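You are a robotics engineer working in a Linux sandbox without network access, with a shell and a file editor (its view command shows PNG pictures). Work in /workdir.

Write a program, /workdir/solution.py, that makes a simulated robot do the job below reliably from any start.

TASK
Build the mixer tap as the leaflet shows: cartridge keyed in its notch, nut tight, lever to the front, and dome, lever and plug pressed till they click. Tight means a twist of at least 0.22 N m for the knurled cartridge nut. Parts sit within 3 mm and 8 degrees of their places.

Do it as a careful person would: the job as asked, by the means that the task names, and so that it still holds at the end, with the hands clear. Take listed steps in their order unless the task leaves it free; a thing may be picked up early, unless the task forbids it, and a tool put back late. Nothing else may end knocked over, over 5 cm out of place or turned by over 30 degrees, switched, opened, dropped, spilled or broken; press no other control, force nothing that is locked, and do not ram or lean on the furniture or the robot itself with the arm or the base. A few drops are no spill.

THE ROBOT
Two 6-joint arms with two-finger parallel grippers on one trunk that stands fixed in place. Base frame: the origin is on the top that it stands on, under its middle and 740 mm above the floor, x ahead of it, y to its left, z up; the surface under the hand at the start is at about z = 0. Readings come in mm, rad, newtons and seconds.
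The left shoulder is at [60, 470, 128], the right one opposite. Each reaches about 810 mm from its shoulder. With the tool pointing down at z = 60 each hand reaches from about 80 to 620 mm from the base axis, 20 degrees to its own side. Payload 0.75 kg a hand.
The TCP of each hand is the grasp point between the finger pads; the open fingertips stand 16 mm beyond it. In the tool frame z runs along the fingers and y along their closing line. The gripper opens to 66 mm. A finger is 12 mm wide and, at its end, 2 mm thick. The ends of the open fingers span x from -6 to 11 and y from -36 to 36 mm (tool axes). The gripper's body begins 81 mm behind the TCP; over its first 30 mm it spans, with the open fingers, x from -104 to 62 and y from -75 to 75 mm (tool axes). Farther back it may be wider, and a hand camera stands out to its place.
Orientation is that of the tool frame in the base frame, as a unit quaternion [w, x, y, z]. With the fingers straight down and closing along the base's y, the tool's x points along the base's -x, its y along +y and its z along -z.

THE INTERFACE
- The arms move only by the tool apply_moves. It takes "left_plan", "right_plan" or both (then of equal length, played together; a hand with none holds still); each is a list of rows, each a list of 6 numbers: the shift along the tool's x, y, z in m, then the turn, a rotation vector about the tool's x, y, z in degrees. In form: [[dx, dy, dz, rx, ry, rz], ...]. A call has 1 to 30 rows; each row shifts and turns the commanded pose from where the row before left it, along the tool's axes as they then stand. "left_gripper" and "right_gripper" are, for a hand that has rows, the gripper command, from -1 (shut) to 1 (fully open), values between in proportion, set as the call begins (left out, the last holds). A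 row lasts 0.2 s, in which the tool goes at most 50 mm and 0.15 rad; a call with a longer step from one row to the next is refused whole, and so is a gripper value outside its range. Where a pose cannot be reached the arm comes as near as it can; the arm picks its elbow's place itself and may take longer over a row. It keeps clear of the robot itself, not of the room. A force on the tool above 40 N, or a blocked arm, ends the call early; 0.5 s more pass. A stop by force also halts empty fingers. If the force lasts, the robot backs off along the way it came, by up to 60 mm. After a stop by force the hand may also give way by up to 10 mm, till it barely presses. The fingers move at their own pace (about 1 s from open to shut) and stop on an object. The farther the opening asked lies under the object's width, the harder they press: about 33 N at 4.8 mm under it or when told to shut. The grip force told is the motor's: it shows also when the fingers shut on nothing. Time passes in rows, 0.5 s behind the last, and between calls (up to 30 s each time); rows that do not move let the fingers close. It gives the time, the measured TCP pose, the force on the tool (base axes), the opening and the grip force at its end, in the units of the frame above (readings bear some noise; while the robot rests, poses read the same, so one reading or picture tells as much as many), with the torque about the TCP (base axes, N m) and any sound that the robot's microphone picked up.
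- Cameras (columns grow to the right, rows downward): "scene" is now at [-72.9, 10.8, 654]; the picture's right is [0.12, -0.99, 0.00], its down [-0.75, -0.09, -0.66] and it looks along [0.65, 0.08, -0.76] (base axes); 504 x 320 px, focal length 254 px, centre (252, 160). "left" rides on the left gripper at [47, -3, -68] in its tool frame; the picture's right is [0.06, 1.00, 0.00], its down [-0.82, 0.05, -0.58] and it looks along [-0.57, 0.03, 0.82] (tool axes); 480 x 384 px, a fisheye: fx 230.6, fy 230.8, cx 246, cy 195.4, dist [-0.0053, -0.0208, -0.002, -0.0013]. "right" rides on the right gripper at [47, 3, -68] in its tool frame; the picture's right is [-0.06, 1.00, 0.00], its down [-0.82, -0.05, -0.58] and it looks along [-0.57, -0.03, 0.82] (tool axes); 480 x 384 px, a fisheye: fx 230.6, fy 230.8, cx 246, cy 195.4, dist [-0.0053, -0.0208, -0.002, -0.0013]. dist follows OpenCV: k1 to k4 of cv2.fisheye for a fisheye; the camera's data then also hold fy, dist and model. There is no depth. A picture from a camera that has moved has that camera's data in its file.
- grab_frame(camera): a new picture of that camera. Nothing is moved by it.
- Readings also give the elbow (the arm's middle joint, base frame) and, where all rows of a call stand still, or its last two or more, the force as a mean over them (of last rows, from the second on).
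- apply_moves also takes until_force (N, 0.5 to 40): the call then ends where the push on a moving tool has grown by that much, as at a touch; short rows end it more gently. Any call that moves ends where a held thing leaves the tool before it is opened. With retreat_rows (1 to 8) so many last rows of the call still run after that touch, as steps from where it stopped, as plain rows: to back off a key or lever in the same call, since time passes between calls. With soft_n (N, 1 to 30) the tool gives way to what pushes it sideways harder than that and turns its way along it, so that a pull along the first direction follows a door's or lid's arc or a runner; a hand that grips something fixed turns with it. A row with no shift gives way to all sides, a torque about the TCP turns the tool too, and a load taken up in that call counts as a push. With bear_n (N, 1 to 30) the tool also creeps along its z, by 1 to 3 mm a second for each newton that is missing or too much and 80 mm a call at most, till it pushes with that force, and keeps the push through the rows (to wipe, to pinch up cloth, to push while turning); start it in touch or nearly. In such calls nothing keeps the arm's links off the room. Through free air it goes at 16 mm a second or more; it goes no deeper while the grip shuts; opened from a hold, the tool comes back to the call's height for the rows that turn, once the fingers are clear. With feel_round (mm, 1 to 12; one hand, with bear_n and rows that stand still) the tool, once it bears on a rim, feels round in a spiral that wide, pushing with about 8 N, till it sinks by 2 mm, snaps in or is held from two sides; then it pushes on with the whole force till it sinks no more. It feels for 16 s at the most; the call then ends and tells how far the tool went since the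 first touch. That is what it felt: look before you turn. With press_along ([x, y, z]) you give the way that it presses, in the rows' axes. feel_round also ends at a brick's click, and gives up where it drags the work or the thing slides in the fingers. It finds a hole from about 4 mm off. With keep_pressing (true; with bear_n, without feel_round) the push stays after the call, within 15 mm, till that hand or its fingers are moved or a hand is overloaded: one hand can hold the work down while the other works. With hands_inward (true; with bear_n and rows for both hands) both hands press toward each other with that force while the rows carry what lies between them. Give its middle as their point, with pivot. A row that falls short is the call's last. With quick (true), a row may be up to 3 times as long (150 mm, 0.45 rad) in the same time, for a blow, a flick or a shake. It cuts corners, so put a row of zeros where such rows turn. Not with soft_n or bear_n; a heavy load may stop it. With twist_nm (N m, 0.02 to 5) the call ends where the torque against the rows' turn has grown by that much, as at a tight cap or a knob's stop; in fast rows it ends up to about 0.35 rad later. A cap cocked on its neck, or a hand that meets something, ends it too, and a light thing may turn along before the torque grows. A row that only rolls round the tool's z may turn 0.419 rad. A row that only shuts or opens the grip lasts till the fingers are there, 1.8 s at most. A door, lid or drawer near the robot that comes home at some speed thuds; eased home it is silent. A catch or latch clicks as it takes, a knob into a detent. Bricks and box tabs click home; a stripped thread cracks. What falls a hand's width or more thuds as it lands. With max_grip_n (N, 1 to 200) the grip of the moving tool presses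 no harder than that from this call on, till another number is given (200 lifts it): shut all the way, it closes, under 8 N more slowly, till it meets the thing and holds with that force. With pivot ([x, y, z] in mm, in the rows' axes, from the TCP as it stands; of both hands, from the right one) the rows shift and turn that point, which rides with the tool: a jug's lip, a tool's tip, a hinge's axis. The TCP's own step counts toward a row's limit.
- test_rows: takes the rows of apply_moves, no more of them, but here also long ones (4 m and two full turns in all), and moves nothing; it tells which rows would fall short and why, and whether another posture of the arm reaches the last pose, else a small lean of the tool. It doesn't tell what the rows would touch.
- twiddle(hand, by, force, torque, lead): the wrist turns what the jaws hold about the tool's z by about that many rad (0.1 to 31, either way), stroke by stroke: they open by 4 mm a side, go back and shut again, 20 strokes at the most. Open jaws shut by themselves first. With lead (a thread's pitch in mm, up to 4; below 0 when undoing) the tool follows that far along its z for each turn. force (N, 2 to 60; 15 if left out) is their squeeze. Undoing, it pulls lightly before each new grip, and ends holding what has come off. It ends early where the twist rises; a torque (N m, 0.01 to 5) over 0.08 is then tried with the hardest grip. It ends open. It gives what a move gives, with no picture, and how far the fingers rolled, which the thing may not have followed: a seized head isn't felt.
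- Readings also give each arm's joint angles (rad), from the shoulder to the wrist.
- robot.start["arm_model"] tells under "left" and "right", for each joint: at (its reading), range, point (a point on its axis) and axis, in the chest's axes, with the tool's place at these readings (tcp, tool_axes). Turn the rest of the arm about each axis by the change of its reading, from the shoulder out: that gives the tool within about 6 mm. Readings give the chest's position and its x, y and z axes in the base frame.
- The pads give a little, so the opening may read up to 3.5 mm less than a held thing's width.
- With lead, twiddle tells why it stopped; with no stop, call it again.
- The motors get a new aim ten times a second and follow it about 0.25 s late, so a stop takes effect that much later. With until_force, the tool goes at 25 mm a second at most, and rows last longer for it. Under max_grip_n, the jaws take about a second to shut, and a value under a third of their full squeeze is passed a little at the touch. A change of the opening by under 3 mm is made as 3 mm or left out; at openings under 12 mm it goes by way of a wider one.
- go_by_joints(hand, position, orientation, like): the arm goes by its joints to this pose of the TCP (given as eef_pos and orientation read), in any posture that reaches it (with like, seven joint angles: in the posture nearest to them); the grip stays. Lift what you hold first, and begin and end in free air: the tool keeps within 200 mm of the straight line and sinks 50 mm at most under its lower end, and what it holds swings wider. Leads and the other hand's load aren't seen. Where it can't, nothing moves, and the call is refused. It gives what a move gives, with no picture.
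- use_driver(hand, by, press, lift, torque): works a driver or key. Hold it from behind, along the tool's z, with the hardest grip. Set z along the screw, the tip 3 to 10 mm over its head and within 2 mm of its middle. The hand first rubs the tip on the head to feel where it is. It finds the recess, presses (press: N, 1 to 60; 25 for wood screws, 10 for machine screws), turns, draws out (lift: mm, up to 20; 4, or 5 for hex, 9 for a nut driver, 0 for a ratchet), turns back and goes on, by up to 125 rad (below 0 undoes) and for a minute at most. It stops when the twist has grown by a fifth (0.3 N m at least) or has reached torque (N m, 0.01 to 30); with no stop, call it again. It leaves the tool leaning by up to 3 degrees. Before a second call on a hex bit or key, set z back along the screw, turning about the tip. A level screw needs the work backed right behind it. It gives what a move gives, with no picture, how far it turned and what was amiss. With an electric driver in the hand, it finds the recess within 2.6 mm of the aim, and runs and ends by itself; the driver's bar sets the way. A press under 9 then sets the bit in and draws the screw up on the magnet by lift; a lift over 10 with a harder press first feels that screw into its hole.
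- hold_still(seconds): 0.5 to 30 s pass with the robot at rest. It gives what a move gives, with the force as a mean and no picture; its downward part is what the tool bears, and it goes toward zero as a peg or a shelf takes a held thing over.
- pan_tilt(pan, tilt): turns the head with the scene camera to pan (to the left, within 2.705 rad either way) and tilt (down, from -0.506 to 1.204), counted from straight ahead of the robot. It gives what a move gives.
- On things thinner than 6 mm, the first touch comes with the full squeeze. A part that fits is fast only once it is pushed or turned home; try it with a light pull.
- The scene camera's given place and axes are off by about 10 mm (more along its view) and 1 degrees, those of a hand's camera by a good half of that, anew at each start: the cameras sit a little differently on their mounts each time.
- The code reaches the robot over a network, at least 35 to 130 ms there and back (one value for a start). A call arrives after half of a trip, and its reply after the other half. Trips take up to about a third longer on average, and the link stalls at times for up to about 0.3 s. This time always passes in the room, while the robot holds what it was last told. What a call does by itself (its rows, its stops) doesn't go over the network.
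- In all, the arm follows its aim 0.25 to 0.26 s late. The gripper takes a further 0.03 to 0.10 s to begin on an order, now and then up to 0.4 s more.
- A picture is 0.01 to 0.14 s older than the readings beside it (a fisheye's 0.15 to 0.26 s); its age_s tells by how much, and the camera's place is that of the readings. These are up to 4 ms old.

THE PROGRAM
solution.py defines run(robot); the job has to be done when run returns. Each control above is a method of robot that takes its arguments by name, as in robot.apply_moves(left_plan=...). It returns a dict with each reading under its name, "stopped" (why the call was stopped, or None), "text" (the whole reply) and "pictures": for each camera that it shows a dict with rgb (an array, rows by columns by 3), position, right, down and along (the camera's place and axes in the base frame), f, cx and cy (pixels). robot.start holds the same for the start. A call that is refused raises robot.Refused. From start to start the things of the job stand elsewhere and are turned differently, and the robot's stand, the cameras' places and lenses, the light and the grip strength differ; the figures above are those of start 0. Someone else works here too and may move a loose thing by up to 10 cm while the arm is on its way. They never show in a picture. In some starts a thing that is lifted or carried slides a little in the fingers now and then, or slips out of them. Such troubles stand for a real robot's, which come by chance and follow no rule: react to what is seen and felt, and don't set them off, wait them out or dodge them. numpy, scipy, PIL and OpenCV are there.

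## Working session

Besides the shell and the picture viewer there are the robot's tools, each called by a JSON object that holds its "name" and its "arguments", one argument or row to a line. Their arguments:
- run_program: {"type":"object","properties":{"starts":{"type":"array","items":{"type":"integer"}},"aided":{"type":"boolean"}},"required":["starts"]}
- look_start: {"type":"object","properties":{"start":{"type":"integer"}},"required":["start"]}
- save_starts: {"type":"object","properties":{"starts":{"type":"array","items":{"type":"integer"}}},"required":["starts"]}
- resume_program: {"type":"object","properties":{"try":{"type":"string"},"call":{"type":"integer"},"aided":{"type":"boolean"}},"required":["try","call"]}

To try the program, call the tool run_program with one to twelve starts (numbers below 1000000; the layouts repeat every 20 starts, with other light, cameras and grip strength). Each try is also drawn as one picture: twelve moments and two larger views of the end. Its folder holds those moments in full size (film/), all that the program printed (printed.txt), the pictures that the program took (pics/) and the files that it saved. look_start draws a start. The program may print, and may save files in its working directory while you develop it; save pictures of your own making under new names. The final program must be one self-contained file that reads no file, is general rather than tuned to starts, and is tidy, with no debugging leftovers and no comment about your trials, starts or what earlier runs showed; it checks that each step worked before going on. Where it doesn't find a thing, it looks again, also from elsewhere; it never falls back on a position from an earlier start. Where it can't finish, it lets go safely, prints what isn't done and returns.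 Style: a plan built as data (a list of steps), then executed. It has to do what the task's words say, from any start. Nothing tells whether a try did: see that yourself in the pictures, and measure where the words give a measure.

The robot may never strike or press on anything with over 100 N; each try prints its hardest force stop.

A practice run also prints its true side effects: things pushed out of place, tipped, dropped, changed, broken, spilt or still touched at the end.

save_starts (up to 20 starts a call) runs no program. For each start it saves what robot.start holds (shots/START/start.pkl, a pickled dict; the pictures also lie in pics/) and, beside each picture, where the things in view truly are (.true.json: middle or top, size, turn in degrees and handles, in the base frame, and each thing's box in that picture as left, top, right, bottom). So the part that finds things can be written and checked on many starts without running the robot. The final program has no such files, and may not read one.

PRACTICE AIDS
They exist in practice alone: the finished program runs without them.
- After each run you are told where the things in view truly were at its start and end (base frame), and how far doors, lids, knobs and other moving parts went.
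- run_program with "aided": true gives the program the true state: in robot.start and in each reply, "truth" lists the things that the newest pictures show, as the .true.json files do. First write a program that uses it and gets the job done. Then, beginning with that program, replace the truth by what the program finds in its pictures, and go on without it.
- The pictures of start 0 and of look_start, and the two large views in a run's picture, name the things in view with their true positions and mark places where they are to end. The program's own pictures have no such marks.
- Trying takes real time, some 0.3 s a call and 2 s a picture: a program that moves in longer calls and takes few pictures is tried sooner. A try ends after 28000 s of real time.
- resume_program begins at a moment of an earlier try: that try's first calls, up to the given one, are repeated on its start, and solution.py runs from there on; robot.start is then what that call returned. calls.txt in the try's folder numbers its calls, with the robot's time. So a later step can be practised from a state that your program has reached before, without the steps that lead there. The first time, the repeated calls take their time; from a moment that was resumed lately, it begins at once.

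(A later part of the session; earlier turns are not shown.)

```bash
cd /workdir; cat src/c_arm.py; cat src/a_geom.py
```

```text
# ------------------------------------------------------------------ the arms

JOINTS = [0, 1, 3, 4, 5, 6]
OPEN = 66.0
SAFE_RANGES = [(0.6, 3.1), (-1.5, 1.5), (0.27, 2.2)]  # of the elbow and the wrist's first two joints
# How far (rad) a joint trails its command: by friction, and for each metre of the hand's
# lever about it by friction under load and by sag.
FRICTION = np.array([2.4, 6.3, 5.8, 2.8, 3.8, 2.8]) / 1000
LOAD_FRICTION = np.array([0.0, 26, 0, 0, 0, 0]) / 1000
SAG = np.array([0.0, 44, 21, 42, 25, 0]) / 1000
MOST_DRIFT = np.array([5.0, 5, 9, 1.5, 1.5, 1.5])
STIFFNESS = np.array([150.0, 190, 370, 55, 140, 20])  # N m per rad
# Outline of a finger as its camera sees it, in the tool frame with the hand shut.
FINGER = np.array([[-20.0, 5.2, -36.1], [-1.3, -0.1, 14.9], [8.55, 0.35, 16.1], [15.5, 18.05, -21.1]])
FINGER_ROOT = np.array([[25.0, 20, -30], [30, 45, -35], [30, 120, -40], [20, 120, -100],
                        [-45, 60, -110], [-38, 9, -85]])
# Scatter of the errors of an arm: joint zeros, its stand, the camera's mount, and the rest.
ARM_ERRORS = np.r_[1.5, 1.5, 1.5, 3, 3, 3, 15, 15, 2, [0.8] * 3, [0.3] * 3, [0.35] * 3, [0.12] * 3]
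CREEP = np.r_[np.zeros(6), 0.15, 0.15, np.zeros(13)]  # of the loose board, from one look to the next


def finger_points(points, width):
    return [(points + [0, width / 2, 0]) * [1, side, 1] for side in (1, -1)]


def finger_outline(width):
    """The edges of both fingers in the tool frame."""
    edges = []
    for corners in finger_points(FINGER, width):
        for a, b, count in zip(corners, corners[1:], (24, 5, 20)):
            across = np.cross(b - a, [47, 0, -68] - a) * -np.sign(corners[0, 1])
            edges.append(line(a, b, unit(across), LIGHTER, count))
    return np.vstack(edges)


class Arm:
    """One arm: kinematics, calibration against the board, and friction-aware moves."""

    def __init__(self, robot, side):
        self.robot, self.side = robot, side
        model, chest = robot.start["arm_model"][side], np.array(robot.start["chest position"])
        self.rest = np.array(model["at"])[JOINTS]
        self.limits = np.array(model["range"])[JOINTS] + [0.08, -0.08]
        self.limits[2:5] = np.clip(self.limits[2:5], *np.transpose(SAFE_RANGES)[..., None])
        self.pivots = np.array(model["point"])[JOINTS] + chest
        self.axes = unit(np.array(model["axis"])[JOINTS])
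        left, _, right = np.linalg.svd(np.array(model["tool_axes"]).T)
        self.tool_at_rest = pose(model["tcp"] + chest, left @ right)
        self.from_base = np.eye(4)
        self.errors = np.zeros(len(ARM_ERRORS))
        self.doubt()
        self.snaps, self.load, self.lost = 0, None, False
        self.read(robot.start)
        self.mount = inverse(self.chain(self.joints)[0]) @ View(robot.start["pictures"][side]).camera
        self.command = self.joints.copy()
        self.drift, self.drive = np.zeros(6), np.zeros(6)

    # -- kinematics

    def chain(self, joints):
        """The tool's pose in the base frame by the motors, and its Jacobian (mm, degrees)."""
        T, pivots, axes = np.eye(4), [], []
        for pivot, axis, angle in zip(self.pivots, self.axes, joints - self.rest):
            pivots.append(carry(T, pivot))
            axes.append(T[:3, :3] @ axis)
            turn = rotation(axis * np.degrees(angle))
            T = T @ pose(pivot - turn @ pivot, turn)
        T, axes = T @ self.tool_at_rest, np.array(axes)
        return T, np.vstack([np.cross(axes, T[:3, 3] - pivots).T, np.degrees(axes).T])

    def tool(self, joints=None, errors=None):
        """Where the tool truly is."""
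        joints = self.joints if joints is None else joints
        errors = self.errors if errors is None else errors
        T = self.from_base @ self.chain(joints + np.radians(errors[:6]))[0]
        return nudged(T, errors[15:] + np.r_[errors[6:9], 0, 0, 0])

    def camera(self, errors=None):
        errors = self.errors if errors is None else errors
        return self.tool(errors=errors) @ nudged(self.mount, errors[9:15])

    def solve(self, target, roll=None):
        """Joint readings that bring the tool to target, or None. The elbow is up; the
        wrist's roll is the one nearest to roll."""
        shifted = nudged(target, -self.errors[15:] - np.r_[self.errors[6:9], 0, 0, 0])
        goal = inverse(self.from_base) @ shifted
        shoulder, elbow, wrist = self.pivots[[1, 2, 4]]
        centre = carry(goal, carry(inverse(self.tool_at_rest), wrist))
        upper, fore, distance = np.linalg.norm([elbow - shoulder, wrist - elbow, centre - shoulder], axis=1)
        if not abs(upper - fore) + 50 < distance < upper + fore - 2:
            return None

        def angle(axis, a, b):
            a, b = a - axis * (a @ axis), b - axis * (b @ axis)
            return np.arctan2(np.cross(a, b) @ axis, a @ b)

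        def turn(joint, by):
            return rotation(self.axes[joint] * np.degrees(by))

        bend = np.arccos((distance ** 2 - upper ** 2 - fore ** 2) / (2 * upper * fore))
        step = np.zeros(6)
        step[0] = angle(self.axes[0], wrist - shoulder, centre - shoulder)
        step[2] = bend - angle(self.axes[2], elbow - shoulder, wrist - elbow)
        folded = elbow - shoulder + turn(2, step[2]) @ (wrist - elbow)
        step[1] = angle(self.axes[1], folded, turn(0, -step[0]) @ (centre - shoulder))
        rest = (turn(0, step[0]) @ turn(1, step[1]) @ turn(2, step[2])).T @ goal[:3, :3] \
            @ self.tool_at_rest[:3, :3].T
        pointing = rest @ self.axes[5]
        step[3] = angle(self.axes[3], self.axes[5], pointing)
        step[4] = angle(self.axes[4], self.axes[5], turn(3, -step[3]) @ pointing)
        step[5] = angle(self.axes[5], self.axes[4], turn(4, -step[4]) @ turn(3, -step[3]) @ rest @ self.axes[4])
        joints = self.rest + step
        T, slope = self.chain(joints)
        joints += np.linalg.solve(slope, difference(goal, T)) - np.radians(self.errors[:6])
        joints[5] = np.radians(wrap(np.degrees(joints[5] - (roll or 0)))) + (roll or 0)
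        return joints if self.leeway(joints) > 0 else None

    def leeway(self, joints):
        return min(*(joints - self.limits[:, 0]), *(self.limits[:, 1] - joints))

    def reaches(self, *targets):
        """Whether the tool gets to these poses with some leeway."""
        return all(joints is not None and self.leeway(joints) > 0.05 for joints in map(self.solve, targets))

    # -- readings

    def read(self, reply):
        """Take in a reply. The tool's place is read more finely than the joints are."""
        joints = np.array(reply[self.side + "_joint angles"])[JOINTS]
        T, slope = self.chain(joints)
        slope, miss = slope[:3], reply[self.side + "_eef_pos"] - T[:3, 3]
        self.joints = joints + np.linalg.solve(slope.T @ slope + 200 ** 2 * np.eye(6), slope.T @ miss)
        self.width = reply[self.side + "_width"]
        force = reply.get(self.side + "_mean force", reply[self.side + "_ft_force"])
        self.force = self.from_base[:3, :3] @ force
        self.listen(reply)
        self.reply = reply

    def listen(self, reply):
        self.snaps += any(line.startswith("heard") and "snap" in line for line in reply["text"].splitlines())

    # -- moving

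    def play(self, commands, rests=0, **options):
        """Send the motors through a list of joint commands. Tells whether all were played."""
        rows, ends = [], []
        for goal in commands:
            start = ends[-1] if ends else self.command
            speeds = np.array([self.chain(joints)[1] @ (goal - start) for joints in np.linspace(start, goal, 5)])
            shift, turn = np.linalg.norm(speeds.reshape(-1, 2, 3), axis=-1).max(0)
            count = int(max(shift / 34, turn / 7.3, np.abs(goal - start).max() / 0.125)) + 1
            for joints in np.linspace(start, goal, count + 1)[1:]:
                before = self.chain(ends[-1] if ends else self.command)[0]
                row = inverse(before) @ self.chain(joints)[0]
                rows.append([*(row[:3, 3] / 1000), *rotation_vector(row[:3, :3])])
                ends.append(joints)
        rows += [[0.0] * 6] * rests
        ends += [ends[-1] if ends else self.command] * rests
        for first in range(0, len(rows), 30):
            batch = [[float(v) for v in row] for row in rows[first:first + 30]]
            self.read(self.robot.apply_moves(**{self.side + "_plan": batch}, **options))
            if self.reply["stopped"] or "measured one" in self.reply["text"]:
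                self.command = self.joints.copy()
                if self.load is not None and "left the tool" in self.reply["text"]:
                    self.lost = True
                    raise Trouble(f"the {self.load.name} has slipped out of the hand")
                return False
            self.command = ends[first + len(batch) - 1]
        return True

    def command_for(self, joints, motion):
        """The command under which the arm, moving that way, comes to rest at joints."""
        slope = self.chain(joints)[1]
        lever = slope[2] / 1000
        self.drive = np.clip(motion / 0.0012 + 0.7 * self.drive * (LOAD_FRICTION > 0), -1, 1)
        friction = self.drive * (FRICTION + LOAD_FRICTION * np.abs(lever))
        return joints + friction + SAG * lever + np.linalg.solve(slope, self.drift)

    def spare_shoulder(self, joints):
        """The shoulder is imprecise when it reverses: let the others make up for a small step."""
        step = joints[1] - self.joints[1]
        if abs(step) > 0.006 or step * self.drive[1] > 0:
            return joints
        slope = self.chain(joints)[1] * np.array([[1, 1, 1, 0.5, 0.5, 0.5]]).T
        others = np.linalg.lstsq(np.delete(slope, 1, 1), slope[:, 1] * step, rcond=None)[0]
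        return joints + np.insert(others, 1, -step)

    def follow(self, path, free=True, **options):
        """Move through a list of joint readings. In free air, what is missed at the end
        corrects the next commands."""
        if len(path) == 1:
            path = [self.spare_shoulder(path[0])]
        goal, commands = self.chain(path[-1])[0], []
        self.drift *= 0.4 + 0.6 * np.exp(-np.linalg.norm(goal[:3, 3] - self.chain(self.joints)[0][:3, 3]) / 60)
        for before, joints in zip([self.joints, *path], path):
            motion = joints - before
            if np.abs(motion).max() > (0.15 if commands else 0.03):
                commands.append(self.command_for(before + 0.2 * motion, motion))
            commands.append(self.command_for(joints, motion))
        if not self.play(commands, rests=1, **options):
            return False
        if free:
            miss = difference(goal, self.chain(self.joints)[0])
            self.drift = np.clip(self.drift + 0.7 * miss, -MOST_DRIFT, MOST_DRIFT)
        return True

    def line_to(self, target):
        """Joint readings along the straight way to target."""
        start, path = self.tool(), [self.joints]
        step = difference(target, start)
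        count = int(max(np.linalg.norm(step[:3]) / 20, np.linalg.norm(step[3:]) / 6)) + 1
        for k in range(count):
            joints = self.solve(nudged(start, step * (k + 1) / count), path[-1][5])
            if joints is not None:
                path.append(joints)
        if joints is None:
            raise Trouble("a pose is out of reach")
        return path[1:]

    def go(self, target, within=None, **options):
        """Move straight to target; with within, correct till the tool is that near (mm)."""
        for _ in range(5):
            if not self.follow(self.line_to(target), **options):
                return False
            miss = difference(target, self.tool())
            if within is None or np.linalg.norm(miss * [1, 1, 0.7, 0.7, 0.7, 0.3]) < within:
                break
        return True

    def push(self, target, force, point):
        """Head for target while pushing straight down through point with force (N)."""
        joints = self.line_to(target)[-1]
        T, slope = self.chain(joints)
        lever = self.from_base[:3, :3].T @ (point - target[:3, 3])
        sinking = -(slope[2] + np.cross(np.radians(slope[3:]).T, lever)[:, 2]) / 1000
        goal = self.command_for(joints, joints - self.joints) + force * sinking / STIFFNESS
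        return self.play(np.linspace(self.command, goal, 3)[1:], rests=2)

    def anchor(self):
        """Rows are steps from the commanded pose, which a stop leaves unknown: set it anew."""
        self.drift, self.drive = np.zeros(6), np.zeros(6)
        self.command = self.command_for(self.joints, np.zeros(6))
        T = self.chain(self.command)[0]
        turn = np.radians(rotation_vector(T[:3, :3]))
        half = np.linalg.norm(turn) / 2
        self.read(self.robot.go_by_joints(
            hand=self.side, position=T[:3, 3].tolist(), like=list(self.reply[self.side + "_joint angles"]),
            orientation=np.r_[np.cos(half), np.sin(half) * unit(turn)].tolist()))

    def set_grip(self, width, **options):
        self.play([], rests=1, **{self.side + "_gripper": float(np.clip(2 * width / OPEN - 1, -1, 1))}, **options)

    # -- seeing

    def snap(self):
        """A picture from the hand's camera with the fingers masked out."""
        reply = self.robot.grab_frame(camera=self.side)
        self.listen(reply)
        view = View(reply["pictures"][self.side])
        view.camera = self.camera()
        to_camera = inverse(nudged(self.mount, self.errors[9:15]))
        for corners in finger_points(np.vstack([FINGER, FINGER_ROOT]), self.width):
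            border = np.linspace(corners, np.roll(corners, -1, 0), 12, axis=1).reshape(-1, 3)
            border = [view.pixels(carry(to_camera, border)).round().astype(np.int32)]
            cv2.fillPoly(view.clear, border, 0)
            cv2.polylines(view.clear, border, True, 0, 5)
        return view

    def find_mount(self, pictures):
        """Find the camera's true place on the hand from (picture, opening) pairs."""
        spread, total = np.diag([5.0, 5, 5, 0.5, 0.5, 0.5]) ** 2, np.zeros(6)
        for number, (picture, width) in enumerate(pictures):
            view, fingers = View(picture), finger_outline(width)

            def outline_at(step):
                return placed(inverse(nudged(self.mount, total + step)), fingers)

            start = np.zeros(6)
            if number == 0:
                shifts = grid(*[span(16, 1.6)] * 3)
                points = outline_at(start)[:, :3] - (shifts @ self.mount[:3, :3])[:, None]
                places, normals = view.pixels(points), view.project(outline_at(start))[1]
                dark = cv2.GaussianBlur((view.rgb.mean(2) < 75).astype(np.float32), (0, 0), 2)
                contrast = pick(dark, places - 3 * normals) - pick(dark, places + 3 * normals)
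                start[:3] = shifts[contrast.mean(1).argmax()]
            fit = fit_edges([(view, view.clear, outline_at)], spread, (6, 4, 3, 2, 2), start, noise=0.4)
            if fit.share < 0.5:
                raise Trouble(f"the {self.side} camera does not see its fingers")
            total, spread = total + fit.values, fit.spread
        self.mount = nudged(self.mount, total)

    def doubt(self):
        """Seek the board widely at the next look, and learn the arm's errors afresh."""
        self.spread, self.last_look = np.diag(ARM_ERRORS ** 2), None

    def register(self, view, outline, solids):
        """Fit the camera's pose to an outline of known things and learn the arm's errors."""
        here = self.tool()
        if self.last_look is not None:
            keep = np.exp(-np.linalg.norm(difference(here, self.last_look) * [1, 1, 1, 3, 3, 2]) / 150)
            fade = np.r_[np.ones(15), np.full(6, keep)]
            self.errors = self.errors * fade
            renewed = (1 - fade ** 2 * 0.97 ** (fade < 1)) * ARM_ERRORS ** 2 + CREEP ** 2
            self.spread = self.spread * np.outer(fade, fade) + np.diag(renewed)
        expected = view.camera = self.camera()
        _, slope = slopes(lambda step: difference(self.camera(self.errors + step), expected), len(self.errors))
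        spread = slope @ self.spread @ slope.T

        def outline_at(step):
            return placed(inverse(nudged(expected, step)), outline)

        start = np.zeros(6)
        if self.last_look is None:
            turns = np.pad(grid(*[span(10, 1.7)] * 3), ((0, 0), (3, 0)))
            support = view.rate(np.array([outline_at(turn)[::2] for turn in turns]), 4, view.clear)
            fits = [fit_edges([(view, view.clear, outline_at)], spread, (16, 12, 8, 6, 4, 3, 2), turn)
                    for turn in [start, *turns[np.argsort(-support)[:12]]]]
            start = max(fits, key=lambda fit: fit.hits).values
            view.camera = nudged(expected, start)
        scatter = np.sqrt(np.trace(spread[:3, :3]) + 12 * np.trace(spread[3:, 3:]))
        reaches = (8, 6, 4, 3, 2, 2) if scatter > 3 else (4, 3, 2, 2)
        fit = fit_edges([(view, view.without(solids), outline_at)], spread, reaches, start, noise=1.5)
        if fit.share < 0.35 or fit.hits < (60 if self.last_look is None else 12):
            view.camera = expected
            return False
        gain = self.spread @ slope.T @ np.linalg.inv(spread)
        self.errors = self.errors + gain @ fit.values
        self.spread = self.spread - gain @ (spread - fit.spread) @ gain.T
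        self.last_look, view.camera = here, self.camera()
        view.fit_info = fit  #dev
        return True
from collections import namedtuple
from contextlib import suppress
from itertools import product
from operator import itemgetter

import cv2
import numpy as np

UP = np.array([0.0, 0.0, 1.0])
BY_SCORE = itemgetter(0)


class Trouble(Exception):
    """A step did not work out as planned."""


class Stuck(Trouble):
    """A part is on the tap but does not go home."""


# ------------------------------------------------------------------ geometry
# Poses are 4 x 4 matrices in mm. Unless said otherwise they are given in the board
# frame: origin on the table under the tap body, x to the back, y to the left, z up.

def unit(v):
    return v / (np.linalg.norm(v, axis=-1, keepdims=True) + 1e-12)


def wrap(degrees):
    return (degrees + 180) % 360 - 180


def rotation(degrees):
    return cv2.Rodrigues(np.radians(np.asarray(degrees, float)))[0]


def rotation_vector(R):
    skew = np.array([R[2, 1] - R[1, 2], R[0, 2] - R[2, 0], R[1, 0] - R[0, 1]]) / 2
    sine, cosine = np.linalg.norm(skew), (np.trace(R) - 1) / 2
    if cosine < -0.99:
        return np.degrees(cv2.Rodrigues(np.ascontiguousarray(R))[0].ravel())
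    return unit(skew) * np.degrees(np.arctan2(sine, cosine))


def pose(place=(0, 0, 0), turn=(0, 0, 0)):
    T = np.eye(4)
    T[:3, :3] = turn if np.ndim(turn) == 2 else rotation(turn)
    T[:3, 3] = place
    return T


def upright(x, y, z, yaw=0.0):
    return pose((x, y, z), (0, 0, yaw))


def hand_pose(place, yaw, lean):
    """Fingers down and leaning towards yaw, the way that the hand's camera looks."""
    return pose(place, rotation((0, 0, yaw)) @ rotation((0, -lean, 0)) @ np.diag([-1.0, 1, -1]))


def inverse(T):
    return pose(-T[:3, :3].T @ T[:3, 3], T[:3, :3].T)


def carry(T, points):
    """Points moved by a pose, or by each of an array of poses."""
    shift = T[:3, 3] if T.ndim == 2 else T[:, None, :3, 3]
    return np.asarray(points, float) @ np.swapaxes(T[..., :3, :3], -1, -2) + shift


def nudged(T, step):
    """T shifted by step[:3] (mm) and turned about its own origin by step[3:] (degrees)."""
    return pose(T[:3, 3] + step[:3], rotation(step[3:]) @ T[:3, :3])


def raised(T, height):
    return pose(T[:3, 3] + UP * height, T[:3, :3])


def drawn_back(tool, distance):
    """The tool moved upwards as far as it can without a shift along its closing line."""
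    return pose(tool[:3, 3] + distance * unit(UP - tool[:3, 1] * tool[2, 1]), tool[:3, :3])


def angle_between(a, b):
    return np.degrees(np.arccos(np.clip(a @ b, -1, 1)))


def turned_towards(a, b, degrees):
    """The rotation that turns the direction a that far towards b."""
    return rotation(unit(np.cross(a, b) + [1e-9, 0, 0]) * degrees)


def difference(A, B):
    """The step that nudges B into A."""
    return np.r_[A[:3, 3] - B[:3, 3], rotation_vector(A[:3, :3] @ B[:3, :3].T)]


def yaw_of(T):
    return np.degrees(np.arctan2(T[1, 0], T[0, 0]))


def tilt_of(T):
    return angle_between(T[:3, 2], UP)


def heading(degrees):
    a = np.radians(degrees)
    return np.stack([np.cos(a), np.sin(a), 0 * a], -1)


def grid(*axes):
    return np.stack(np.meshgrid(*axes, indexing="ij"), -1).reshape(-1, len(axes))


def span(half, step):
    return np.arange(-(half // step), half // step + 1) * step


def slopes(function, size):
    """Value and Jacobian at zero of a function of a vector."""
    value = function(np.zeros(size))
    return value, np.stack([function(1e-3 * e) - value for e in np.eye(size)], -1) / 1e-3
```

```bash
cd /workdir; cat src/e_kinds.py; cat src/d_parts.py
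```

```text
# A part's frame has its origin under the middle of its hub, z up, and x towards its key,
# tube or handle. A bar runs between two (x, z) points; width and height are halves.
Bar = namedtuple("Bar", "start end width height square")


class Shape:
    """A part's form: a profile of (radius, height) corners, listed anticlockwise and turned
    about z, and bars in the plane y = 0. change tells how colour changes at its contour;
    the profile's sides whose numbers are in tinted have the colour tint; droop is how far it
    tips towards its front when it stands on the ground."""

    def __init__(self, profile, change, tint, tinted, bars=(), droop=0):
        self.profile, self.change, self.tint, self.bars = np.array(profile, float), change, tint, bars
        self.radius, self.height = self.profile.max(0)
        self.middle, self.pace = UP * self.height / 2, max(self.radius, self.height / 2, 15) / 6
        self.flips = [np.eye(4), pose(2 * self.middle, (180, 0, 0))][:1 + (len(profile) == 4)]
        self.round = all(bar.end[0] < 1.5 * self.radius for bar in bars)
        self.down = rotation((0, -droop, 0)) @ -UP
        self.safe_tilt = (0.55 if self.round else 0.4) * np.degrees(np.arctan2(self.profile[1, 0], 0.55 * self.height))
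        self.filled = np.zeros((440, 200), np.uint8)
        cv2.fillPoly(self.filled, [np.round(4 * self.profile + [0, 20]).astype(np.int32)], 1)
        self.filled = cv2.erode(self.filled, np.ones((3, 3)))
        following = np.roll(self.profile, -1, 0)
        normals = unit((following - self.profile) @ [[0, -1], [1, 0]])
        self.rims, self.faces, self.walls = [], [], []
        for side, (corner, end) in enumerate(zip(self.profile, following)):
            before, after = normals[side - 1], normals[side]
            around = heading(np.arange(0.0, 360, 10 if corner[0] > 15 else 15))
            if corner[0] > 0 and before @ after < 0.97:
                self.rims += [[r * out + z * UP for r, z in (corner, before, after)] for out in around]
            if side in tinted:
                self.faces += [[r * out + z * UP for r, z in ((corner + end) / 2, after)] for out in around[::2]]
            if after[0] > 0.99 and end[1] - corner[1] > 4:
                self.walls.append(((corner[0] + end[0]) / 2, corner[1] + 1, end[1] - 1))
        self.rims, self.faces = np.array(self.rims), np.array(self.faces)
        corners = cv2.convexHull(np.float32([*profile, (0, 0), (0, self.height)]))[:, 0]
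        self.hulls = [np.vstack([radius * heading(np.arange(0.0, 360, 15)) + z * UP for radius, z in corners if radius])]
        for bar in bars:
            a, b, axes = self.bar_frame(bar)
            section = heading(np.arange(0.0, 360, 45))[:, :2] @ axes * 1.1
            ends = np.linspace(a, b, int(abs(b[0] - a[0]) / 16) + 2)
            self.hulls += [np.vstack([first + section, second + section]) for first, second in zip(ends, ends[1:])]

    @staticmethod
    def bar_frame(bar):
        a, b = (np.array([x, 0.0, z]) for x, z in (bar.start, bar.end))
        return a, b, np.array([[0, bar.width, 0], bar.height * unit(np.cross(b - a, [0, 1, 0]))])

    def bar_gap(self, points):
        """How far points stay from the bars."""
        gap = np.inf
        for bar in self.bars:
            a, b, _ = self.bar_frame(bar)
            along = np.clip((points - a) @ (b - a) / ((b - a) @ (b - a)), 0, 1)
            gap = min(gap, np.linalg.norm(points - a - np.outer(along, b - a), axis=1).min() - bar.width)
        return gap

    def holds(self, points, bars=True):
        """Which points lie within the part."""
        rows = np.clip(4 * points[..., 2] + 20.5, 0, 439).astype(int)
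        inside = self.filled[rows, np.minimum(4 * np.hypot(points[..., 0], points[..., 1]) + 0.5, 199).astype(int)] > 0
        for bar in self.bars if bars else ():
            a, b, axes = self.bar_frame(bar)
            local = (points - a) @ np.linalg.inv(np.vstack([b - a, axes]))
            inside |= (np.abs(local[..., 0] - 0.5) < 0.5) & ((local[..., 1:] ** 2).sum(-1) < 0.85)
        return inside

    def in_sight(self, points, eye, bars=True):
        """Which points the part does not hide from eye."""
        rays = points[:, None] + unit(eye - points)[:, None] * np.r_[1.5:30:1.5, 30:170:4][:, None]
        return ~self.holds(rays, bars).any(1)

    def outline(self, eye, bars=True):
        points, before, after = self.rims.transpose(1, 0, 2)
        facing = np.array([(normal * unit(eye - points)).sum(1) > 0.05 for normal in (before, after)])
        outer = (facing[0] != facing[1]) & (((before + after) * points)[:, :2].sum(1) > 0)
        edges = [np.hstack([points, unit(np.cross(UP, points)), unit(before + after),
                            np.outer(outer, self.change)])[facing.any(0)]]
        edges += [sides(radius, low, high, self.change, int(high - low) // 5 + 1, eye) for radius, low, high in self.walls]
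        for bar in self.bars if bars else ():
            a, b, axes = self.bar_frame(bar)
            across = unit(np.cross(b - a, eye - a))
            reach = (np.sign if bar.square else unit)(axes @ across) @ axes
            edges += [line(a + way * reach, b + way * reach, way * across, CHANGED, int(np.linalg.norm(b - a) / 6) + 3)
                      for way in (1, -1)]
        edges = np.vstack(edges)
        return edges[self.in_sight(edges[:, :3], eye, bars)]

    def surface(self, eye, up):
        """Points on the tinted faces that eye sees well. Chrome counts where it mirrors the ceiling."""
        points, normals = self.faces.transpose(1, 0, 2)
        towards = unit(eye - points)
        facing = (normals * towards).sum(1)
        true_colour = (2 * facing * (normals @ up) - towards @ up > 0.2) | (self.tint is not CHROME)
        return points[(facing > 0.3) & true_colour & self.in_sight(points, eye)]


# Bounds of brightness, redness and greenness, as logarithms against the board's wood.
BLACK = [(-4, -0.25), (-0.7, 0.05), (-0.15, 0.15)]
WHITE = [(-0.15, 2), (-0.6, -0.08), (-0.1, 0.1)]
CHROME = [(-0.9, 2), (-0.6, -0.1), (-0.1, 0.1)]
BLUE = [(-3, 1), (-4, -0.45), (-0.5, 0.7)]
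BRASS = [(-2, 1), (-0.1, 4), (0.06, 1.5)]
RED = [(-2, 1), (0.1, 4), (-1.5, -0.12)]
SHAPES = {
    "body": Shape([(0, 0), (21, 0), (20.8, 99.8), (17.9, 99.6), (17.9, 68), (0, 68)], CHANGED, BRASS, (1,)),
    "black ring": Shape([(22.25, 0), (28.5, 0), (28.5, 12), (22.25, 12)], LIGHTER, BLACK, (0, 1, 2)),
    "white ring": Shape([(21.9, 0), (28.4, 0), (28.4, 6), (21.9, 6)], BESIDE_WHITE, WHITE, (0, 2)),
    "spout": Shape([(21.9, 0), (28.6, 0), (28.6, 50), (21.9, 50)], CHANGED, CHROME, (0, 1, 2),
                   [Bar((30, 24.1), (146, 68.5), 10.2, 10.2, False), Bar((158.4, 53), (158.4, 85), 11.7, 11.7, False)], 20),
    "cartridge": Shape([(0, 0.3), (17, 0.3), (17, 40), (12, 40), (12, 55), (4.9, 55), (4.9, 69), (0, 69)],
                       CHANGED, BLUE, (1, 2), [Bar((18.7, 17), (18.7, 38.5), 3.3, 2.1, True)]),
    "nut": Shape([(21.5, 0), (24.45, 0), (24.7, 18.9), (12.5, 19.2), (12.5, 16), (21.5, 16)], COOLER, BRASS, (1, 2, 4)),
    "dome": Shape([(26, 0), (28.8, 0), (29.05, 36), (26, 42), (13.3, 46.1), (13.3, 40), (26, 38)], CHANGED, CHROME, (1, 3)),
    "lever": Shape([(6, 0), (20.8, 0), (20.7, 23.9), (7.4, 23.2), (7.4, 17.7), (0, 17.7), (0, 14), (6, 14)],
                   CHANGED, CHROME, (0, 1, 2), [Bar((22, 18.1), (95, 32.7), 6.8, 3.7, True)]),
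    "plug": Shape([(0, 0), (6.2, 0), (6.6, 6), (8.85, 6), (8.85, 11.8), (7, 14), (0, 14)],
                  -REDDER, RED, (0, 1, 3, 5)),
}


class Part:
    """A part of the tap and what is known of its pose."""

    def __init__(self, name, where, fitted=False):
        self.name, self.shape, self.pose, self.fitted = name, SHAPES[name], where, fitted
        self.in_hand = None

    def hulls(self, where=None):
        return [carry(self.pose if where is None else where, hull) for hull in self.shape.hulls]

    def middle(self):
        return carry(self.pose, self.shape.middle)

    def solids(self):
        """Upright cylinders that hold the part."""
        middles = [(hull.min(0) + hull.max(0))[:2] / 2 for hull in self.hulls()]
        return np.array([[*middle, 0, 0, np.linalg.norm(hull[:, :2] - middle, axis=1).max(), hull[:, 2].min(), hull[:, 2].max()]
                         for middle, hull in zip(middles, self.hulls())])


# ------------------------------------------------------------------ finding parts

# A sight is a view, the mask of its pixels to use, and the parts that may stand in the way.
Sight = namedtuple("Sight", "view clear hiders")
Find = namedtuple("Find", "merit pose share hits")
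JITTERS = np.random.default_rng(0).normal(size=(120, 6))


def eye_for(view, T):
    return carry(inverse(T), view.camera[:3, 3])


def unhidden(sight, T, samples):
    """The samples, given in the frame T, that no other part hides."""
    for part in sight.hiders:
        points = carry(inverse(part.pose) @ T, samples[:, :3])
        samples = samples[part.shape.in_sight(points, eye_for(sight.view, part.pose))]
    return samples


def refit(sights, shape, guess, spread, reaches=(4, 3, 2, 2), start=None, bars=True):
    """Fit a part's outline to pictures, near a guess. Gives its pose and the fit."""
    first = guess if start is None else nudged(guess, start)

    def prepared(sight):
        outline = unhidden(sight, first, shape.outline(eye_for(sight.view, first), bars))
        to_camera = inverse(sight.view.camera)
        return sight.view, sight.clear, lambda step: placed(to_camera @ nudged(guess, step), outline)

    fit = fit_edges([prepared(sight) for sight in sights], spread, reaches, start)
    return nudged(guess, fit.values), fit


def tint_share(sights, shape, poses):
    """For each of some neighbouring poses: the share of the part's faces that has its colour."""
    middle, right, seen = poses[len(poses) // 2], np.full(len(poses), 1.0), 2.0
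    for sight in sights:
        faces = unhidden(sight, middle, shape.surface(eye_for(sight.view, middle), middle[2, :3]))
        places = sight.view.seen(carry(poses, faces))
        in_sight = pick(sight.clear, places) > 0.99
        tinted = sight.view.tinted(pick(sight.view.rgb, places), shape.tint) & in_sight
        right, seen = right + tinted.sum(1), seen + in_sight.sum(1) + 0.1 * len(faces)
    return right / seen


def support(sights, shape, poses, blur=2, bars=True):
    """For each of some neighbouring poses: how well the pictures' edges bear it out."""
    middle, total = poses[len(poses) // 2], 0
    for sight in sights:
        outline = unhidden(sight, middle, shape.outline(eye_for(sight.view, middle), bars))
        total += sight.view.rate(placed(inverse(sight.view.camera) @ poses, outline[::len(outline) // 70 + 1]),
                                 blur, sight.clear)
    return total / len(sights)


def shifted(T, shifts):
    return T + np.pad(shifts[:, :, None], ((0, 0), (0, 1), (3, 0)))


def best_sights(sights, place, count):
    """The nearest sights that show the space around a place."""
    around = place + drum(25, 0, 25)[::3]
    worth = [pick(clear, view.seen(around)).mean() ** 2 / np.linalg.norm(view.camera[:3, 3] - place)
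             for view, clear, _ in sights]
    return [sights[k] for k in np.argsort(worth)[::-1][:count] if worth[k] > 0.0008]


def judge(sights, shape, guess, spread, reaches=(4, 3, 2)):
    """Fit a part from a guess, and rate the outcome by the edges that it explains."""
    where, fit = refit(sights, shape, guess, spread, reaches)
    where, fit = refit(sights, shape, guess, spread, (3, 2), fit.values)
    return Find(fit.hits / (fit.hits / max(fit.share, 0.01) + 3), where, fit.share, fit.hits)


def track(sights, shape, guess, others, spread):
    """Find a part at its expected pose, or at one of some other poses close by."""
    best = judge(sights, shape, guess, spread, (7, 5, 3, 2))
    merits = support(sights, shape, others, 3)
    for _ in range(3):
        other = others[merits.argmax()]
        merits[np.abs(carry(others - other, shape.hulls[0][::6])).max((1, 2)) < 3] = -1
        find = judge(sights, shape, other, spread, (6, 4, 3, 2))
        best = find if find.merit > 1.08 * best.merit else best
    return best


def sweep(sights, shape, start, poses, slack, bars=False):
    """For each of many poses near start: how well edges within slack (mm) run along its outline."""
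    total, weights = np.zeros(len(poses)), 1.0
    for sight in sights:
        view, eye = sight.view, eye_for(sight.view, start)
        outline = unhidden(sight, start, shape.outline(eye, bars))
        outline, to_camera = outline[::len(outline) // 50 + 1], inverse(view.camera)
        x, y = view.project(placed(to_camera @ start, outline))[1].T
        places = view.pixels(carry(to_camera @ poses, outline[:, :3]).astype(np.float32))
        grain, in_sight = pick(view.grain(slack * view.focal[0] / np.linalg.norm(eye)), places), pick(sight.clear, places)
        total += ((grain[..., 0] * (x * x - y * y) + grain[..., 1] * 2 * x * y) * in_sight).sum(1)
        weights += in_sight.sum(1) + 0.2 * len(outline)
    return total / weights


def climb(sights, shape, guess, tilt):
    """A better guess close by, after its merit."""
    def moved(step):
        return pose(shape.middle + shape.pace * step[:3], step[3:] * [tilt, tilt, 0])

    for scale in (0.6, 0.45, 0.3):
        poses = guess @ np.array([moved(step) for step in scale * JITTERS]) @ pose(-shape.middle)
        merits = sweep(sights, shape, guess, poses, 0.8 * scale * shape.pace)
        guess = guess @ moved(scale * JITTERS[np.argsort(-merits)[:5]].mean(0)) @ pose(-shape.middle)
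    return merits.max() * (1 + tint_share(sights, shape, guess[None])[0]), guess


def find_bar(sights, shape, guess):
    """The guess, turned to where the pictures show the part's tube or handle."""
    turns, options = np.array([upright(0, 0, 0, yaw) for yaw in span(6, 1.5)]), []
    for start in (guess @ upright(0, 0, 0, yaw) for yaw in range(0, 360, 12)):
        merits = sweep(sights, shape, start, start @ turns, 2, bars=True)
        options.append((merits.max() - (headroom(carry(start, shape.hulls[-1])) < -35), start @ turns[merits.argmax()]))
    return max(options, key=BY_SCORE)[1]


def find_key(sights, shape, guess):
    """The guess, turned to where the pictures show the outline of the cartridge's colourless key,
    or else to a side that none of them shows."""
    turns = np.array([upright(0, 0, 0, yaw) for yaw in range(0, 360, 3)])
    edges, merits = np.vstack(placed(turns, box_edges([19, 0, 27.75], [1.8, 3.3, 10.75]))), 0.5 * turns[:, 0, 0]
    points, along, across, _ = np.hsplit(edges, 4)
    for view, clear, _ in sights:
        eye = eye_for(view, guess)
        rays, scale = unit(points - eye), view.focal[0] / np.linalg.norm(eye - shape.middle)
        contour = np.abs((across * rays).sum(1)) < np.abs((np.cross(along, across) * rays).sum(1))
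        places, normals = view.project(placed(inverse(view.camera) @ guess, edges))
        inside, outside = (np.log((pick(view.rgb, places + way * max(0.9 * scale, 1) * normals) + 4) / view.white)
                           for way in (-1, 1))
        grey = np.exp(-(4 * (inside[:, 2] - inside[:, 0] - 0.2)) ** 2)
        step = np.minimum(4 * np.linalg.norm(outside - inside, axis=1), 1)
        weight = contour * shape.in_sight(points, eye, bars=False) * pick(clear, places) \
            * np.minimum(scale * np.linalg.norm(np.cross(along, rays), axis=1), 1.2)
        merits += ((grey * step - 0.33) * weight).reshape(len(turns), -1).sum(1)
    return guess @ turns[np.argmax(merits + np.roll(merits, 1) + np.roll(merits, -1))]


def settle(sights, shape, guess, tilt):
    """Fit a part from a guess of its hub, and rate it by its edges, its colour and the ground."""
    spread, guesses = np.diag([3, 3, 3, 0.6 * tilt, 0.6 * tilt, 5]) ** 2, [guess]
    if shape.bars:
        guess = refit(sights, shape, guess, spread, (5, 4, 3, 2), bars=False)[0]
        guesses = [(find_key if shape.round else find_bar)(sights, shape, guess @ flip) for flip in shape.flips]
    find = max((judge(sights, shape, guess, spread, (5, 4, 3, 2)) for guess in guesses), key=BY_SCORE)
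    afloat = np.interp(headroom(carry(find.pose, shape.hulls[0]), -3), [-10, -2], [0.3, 1])
    return find._replace(merit=find.merit * afloat * min(0.5 + tint_share(sights, shape, find.pose[None])[0], 1))


def search(sights, shape, starts, shifts, tilt, count):
    """Up to count parts of this shape, the likeliest first. Each lies at some shift from one
    of the start poses, and within about tilt degrees of it."""
    def near(where, number):
        return best_sights(sights, carry(where, shape.middle), number)

    guesses, finds, hub = [], [], [[0, 0, 0], [0, 0, shape.height], [0, 0, 2 * shape.radius]]
    for start in starts:
        close, poses = near(start, 3), shifted(start, shifts)
        ground = ground_at(carry(start, shape.middle) + shifts, -shape.pace)
        sunk = carry(start, shape.hulls[0])[:, 2].min() + shifts[:, 2] < ground - 1.5 * shape.pace
        merits = sweep(close, shape, start, poses, 0.5 * shape.pace) - sunk
        top = np.argsort(-merits)[:12]
        merits = merits[top] * (1 + tint_share(close, shape, poses[top]))
        guesses.append((merits.max(), poses[top[merits.argmax()]]))
    guesses = [climb(near(guess, 4), shape, guess, tilt) for _, guess in sorted(guesses, key=BY_SCORE)[-8 * count:]]
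    for _, guess in sorted(guesses, key=BY_SCORE, reverse=True):
        if len(finds) < count and all(np.abs(carry(find.pose - guess, hub)).max() > shape.pace for find in finds):
            finds += [settle(close, shape, guess, tilt) for close in [near(guess, 5)] if close]
    return sorted(finds, key=BY_SCORE, reverse=True)


def search_upright(sights, shape, tiles):
    return search(sights, shape, [pose(tile) for tile in tiles], grid(span(32, 4), span(32, 4), [0]), 3, 5)


def search_tumbled(sights, shape, middle, count):
    """Parts of this shape, turned any way, whose hub's middle lies near a place."""
    turns = [rotation(tilt * axis) for tilt in np.arange(0, 181 / len(shape.flips), 15)
             for axis in heading(np.linspace(0, 360, 1 + int(23.5 * np.sin(np.radians(tilt))), endpoint=False))]
    return search(sights, shape, [pose(middle, turn) @ pose(-shape.middle) for turn in turns],
                  shape.pace * grid(span(3, 1), span(3, 1), span(4, 1)), 12, count)


def detail_at(sights, shape, places):
    """How much detail in a part's colour the pictures show around each of many places."""
    total, weights = 0.2 * np.log(0.01), 0.2
    for view, clear, _ in sights:
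        edges = np.linalg.norm(cv2.morphologyEx(view.rgb, cv2.MORPH_GRADIENT, np.ones((3, 3))), axis=-1)
        tinted = cv2.morphologyEx(np.uint8(view.tinted(view.rgb, shape.tint)), cv2.MORPH_OPEN, np.ones((2, 2)))
        detail = cv2.GaussianBlur(np.clip(edges / 30 - 0.5, 0, 1), (0, 0), 2) * cv2.dilate(tinted, np.ones((3, 3)))
        detail, in_sight = (pick(cv2.GaussianBlur(image, (0, 0), 0.6 * shape.radius), view.seen(places))
                            for image in (detail * clear, clear))
        weight = in_sight ** 2 * (200 / np.linalg.norm(places - view.camera[:3, 3], axis=1)) ** 3
        total, weights = total + weight * np.log(0.01 + detail / (in_sight + 0.1)), weights + weight
    return np.exp(total / weights)


# ------------------------------------------------------------------ the board and the parts

BOARD_TOP, PLATE_TOP, BODY_TOP, BODY_RADIUS = 12.0, 24.0, 124.0, 21.0


def ground_at(points, margin=1):
    """The height of the plate, the board or the table under points."""
    x, y, _ = points.T
    return np.select([np.maximum(abs(x) - 55, abs(y) - 65) < margin, np.maximum(abs(x - 55) - 130, abs(y) - 290) < margin],
                     [PLATE_TOP, BOARD_TOP], 0)


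def headroom(points, margin=1):
    return (points[:, 2] - ground_at(points, margin)).min()


def board_outline(eye):
    """Edges of the board, the body's base plate and its white stripe, as seen from eye."""
    edges = []
    for x, way in ((-74.1, -1), (184.0, 1)):
        z = 0 if way * (eye[0] - x) > 0 else BOARD_TOP
        edges.append(line([x, -286, z], [x, 286, z], [way, 0, 0], COOLER, 70))
    for way in (1, -1):
        z = 0 if way * eye[1] > 290 else BOARD_TOP
        edges.append(line([-72, way * 289.2, z], [182, way * 289.2, z], [0, way, 0], COOLER, 30))
        z = BOARD_TOP if way * eye[1] > 65 else PLATE_TOP
        edges.append(line([-22, way * 64.2, z], [22, way * 64.2, z], [0, way, 0], WARMER, 12))
        edges.append(line([-53.5, way * 50.2, PLATE_TOP], [-49, way * 50.2, PLATE_TOP], [0, way, 0], DARKER, 3))
    z = BOARD_TOP if eye[0] > 55 else PLATE_TOP
    edges.append(line([54.7, -33, z], [54.7, 33, z], [1, 0, 0], WARMER, 16))
    edges.append(line([-48.45, -48, PLATE_TOP], [-48.45, 48, PLATE_TOP], [1, 0, 0], DARKER, 24))
    if eye[0] < -55:
        edges.append(line([-54.2, -48, PLATE_TOP], [-54.2, 48, PLATE_TOP], [-1, 0, 0], DARKER, 24))
    return np.vstack(edges)


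def find_board(view):
    """The board frame's pose in the base frame, from the scene camera, or None."""
    to_camera = inverse(view.camera)
    outline = board_outline(np.array([-300.0, 0, 600]))
    best = []
    for yaw in span(30, 3):
        turned = placed(to_camera @ upright(0, 0, 0, yaw), outline[::3])
        shifts = grid(np.arange(130.0, 480, 10), span(250, 10), [0])
        support = view.rate(turned + np.pad(shifts @ to_camera[:3, :3].T, ((0, 0), (0, 9)))[:, None], 2, view.clear)
        best.append((support.max(), upright(*shifts[support.argmax()], yaw)))
    fits = []
    for _, guess in sorted(best, key=BY_SCORE, reverse=True)[:3]:
        fit = fit_edges([(view, view.clear, lambda step: placed(to_camera @ nudged(guess, step), outline))],
                        np.diag([20.0, 20, 15, 1, 1, 5]) ** 2, (6, 4, 3, 2))
        fits.append((fit.share, nudged(guess, fit.values)))
    share, board = max(fits, key=BY_SCORE)
    if share < 0.45:
        return None
    eye = view.camera[:3, 3]
    return upright(*(eye + (board[:3, 3] - eye) * eye[2] / (eye[2] - board[2, 3])), yaw_of(board))
```

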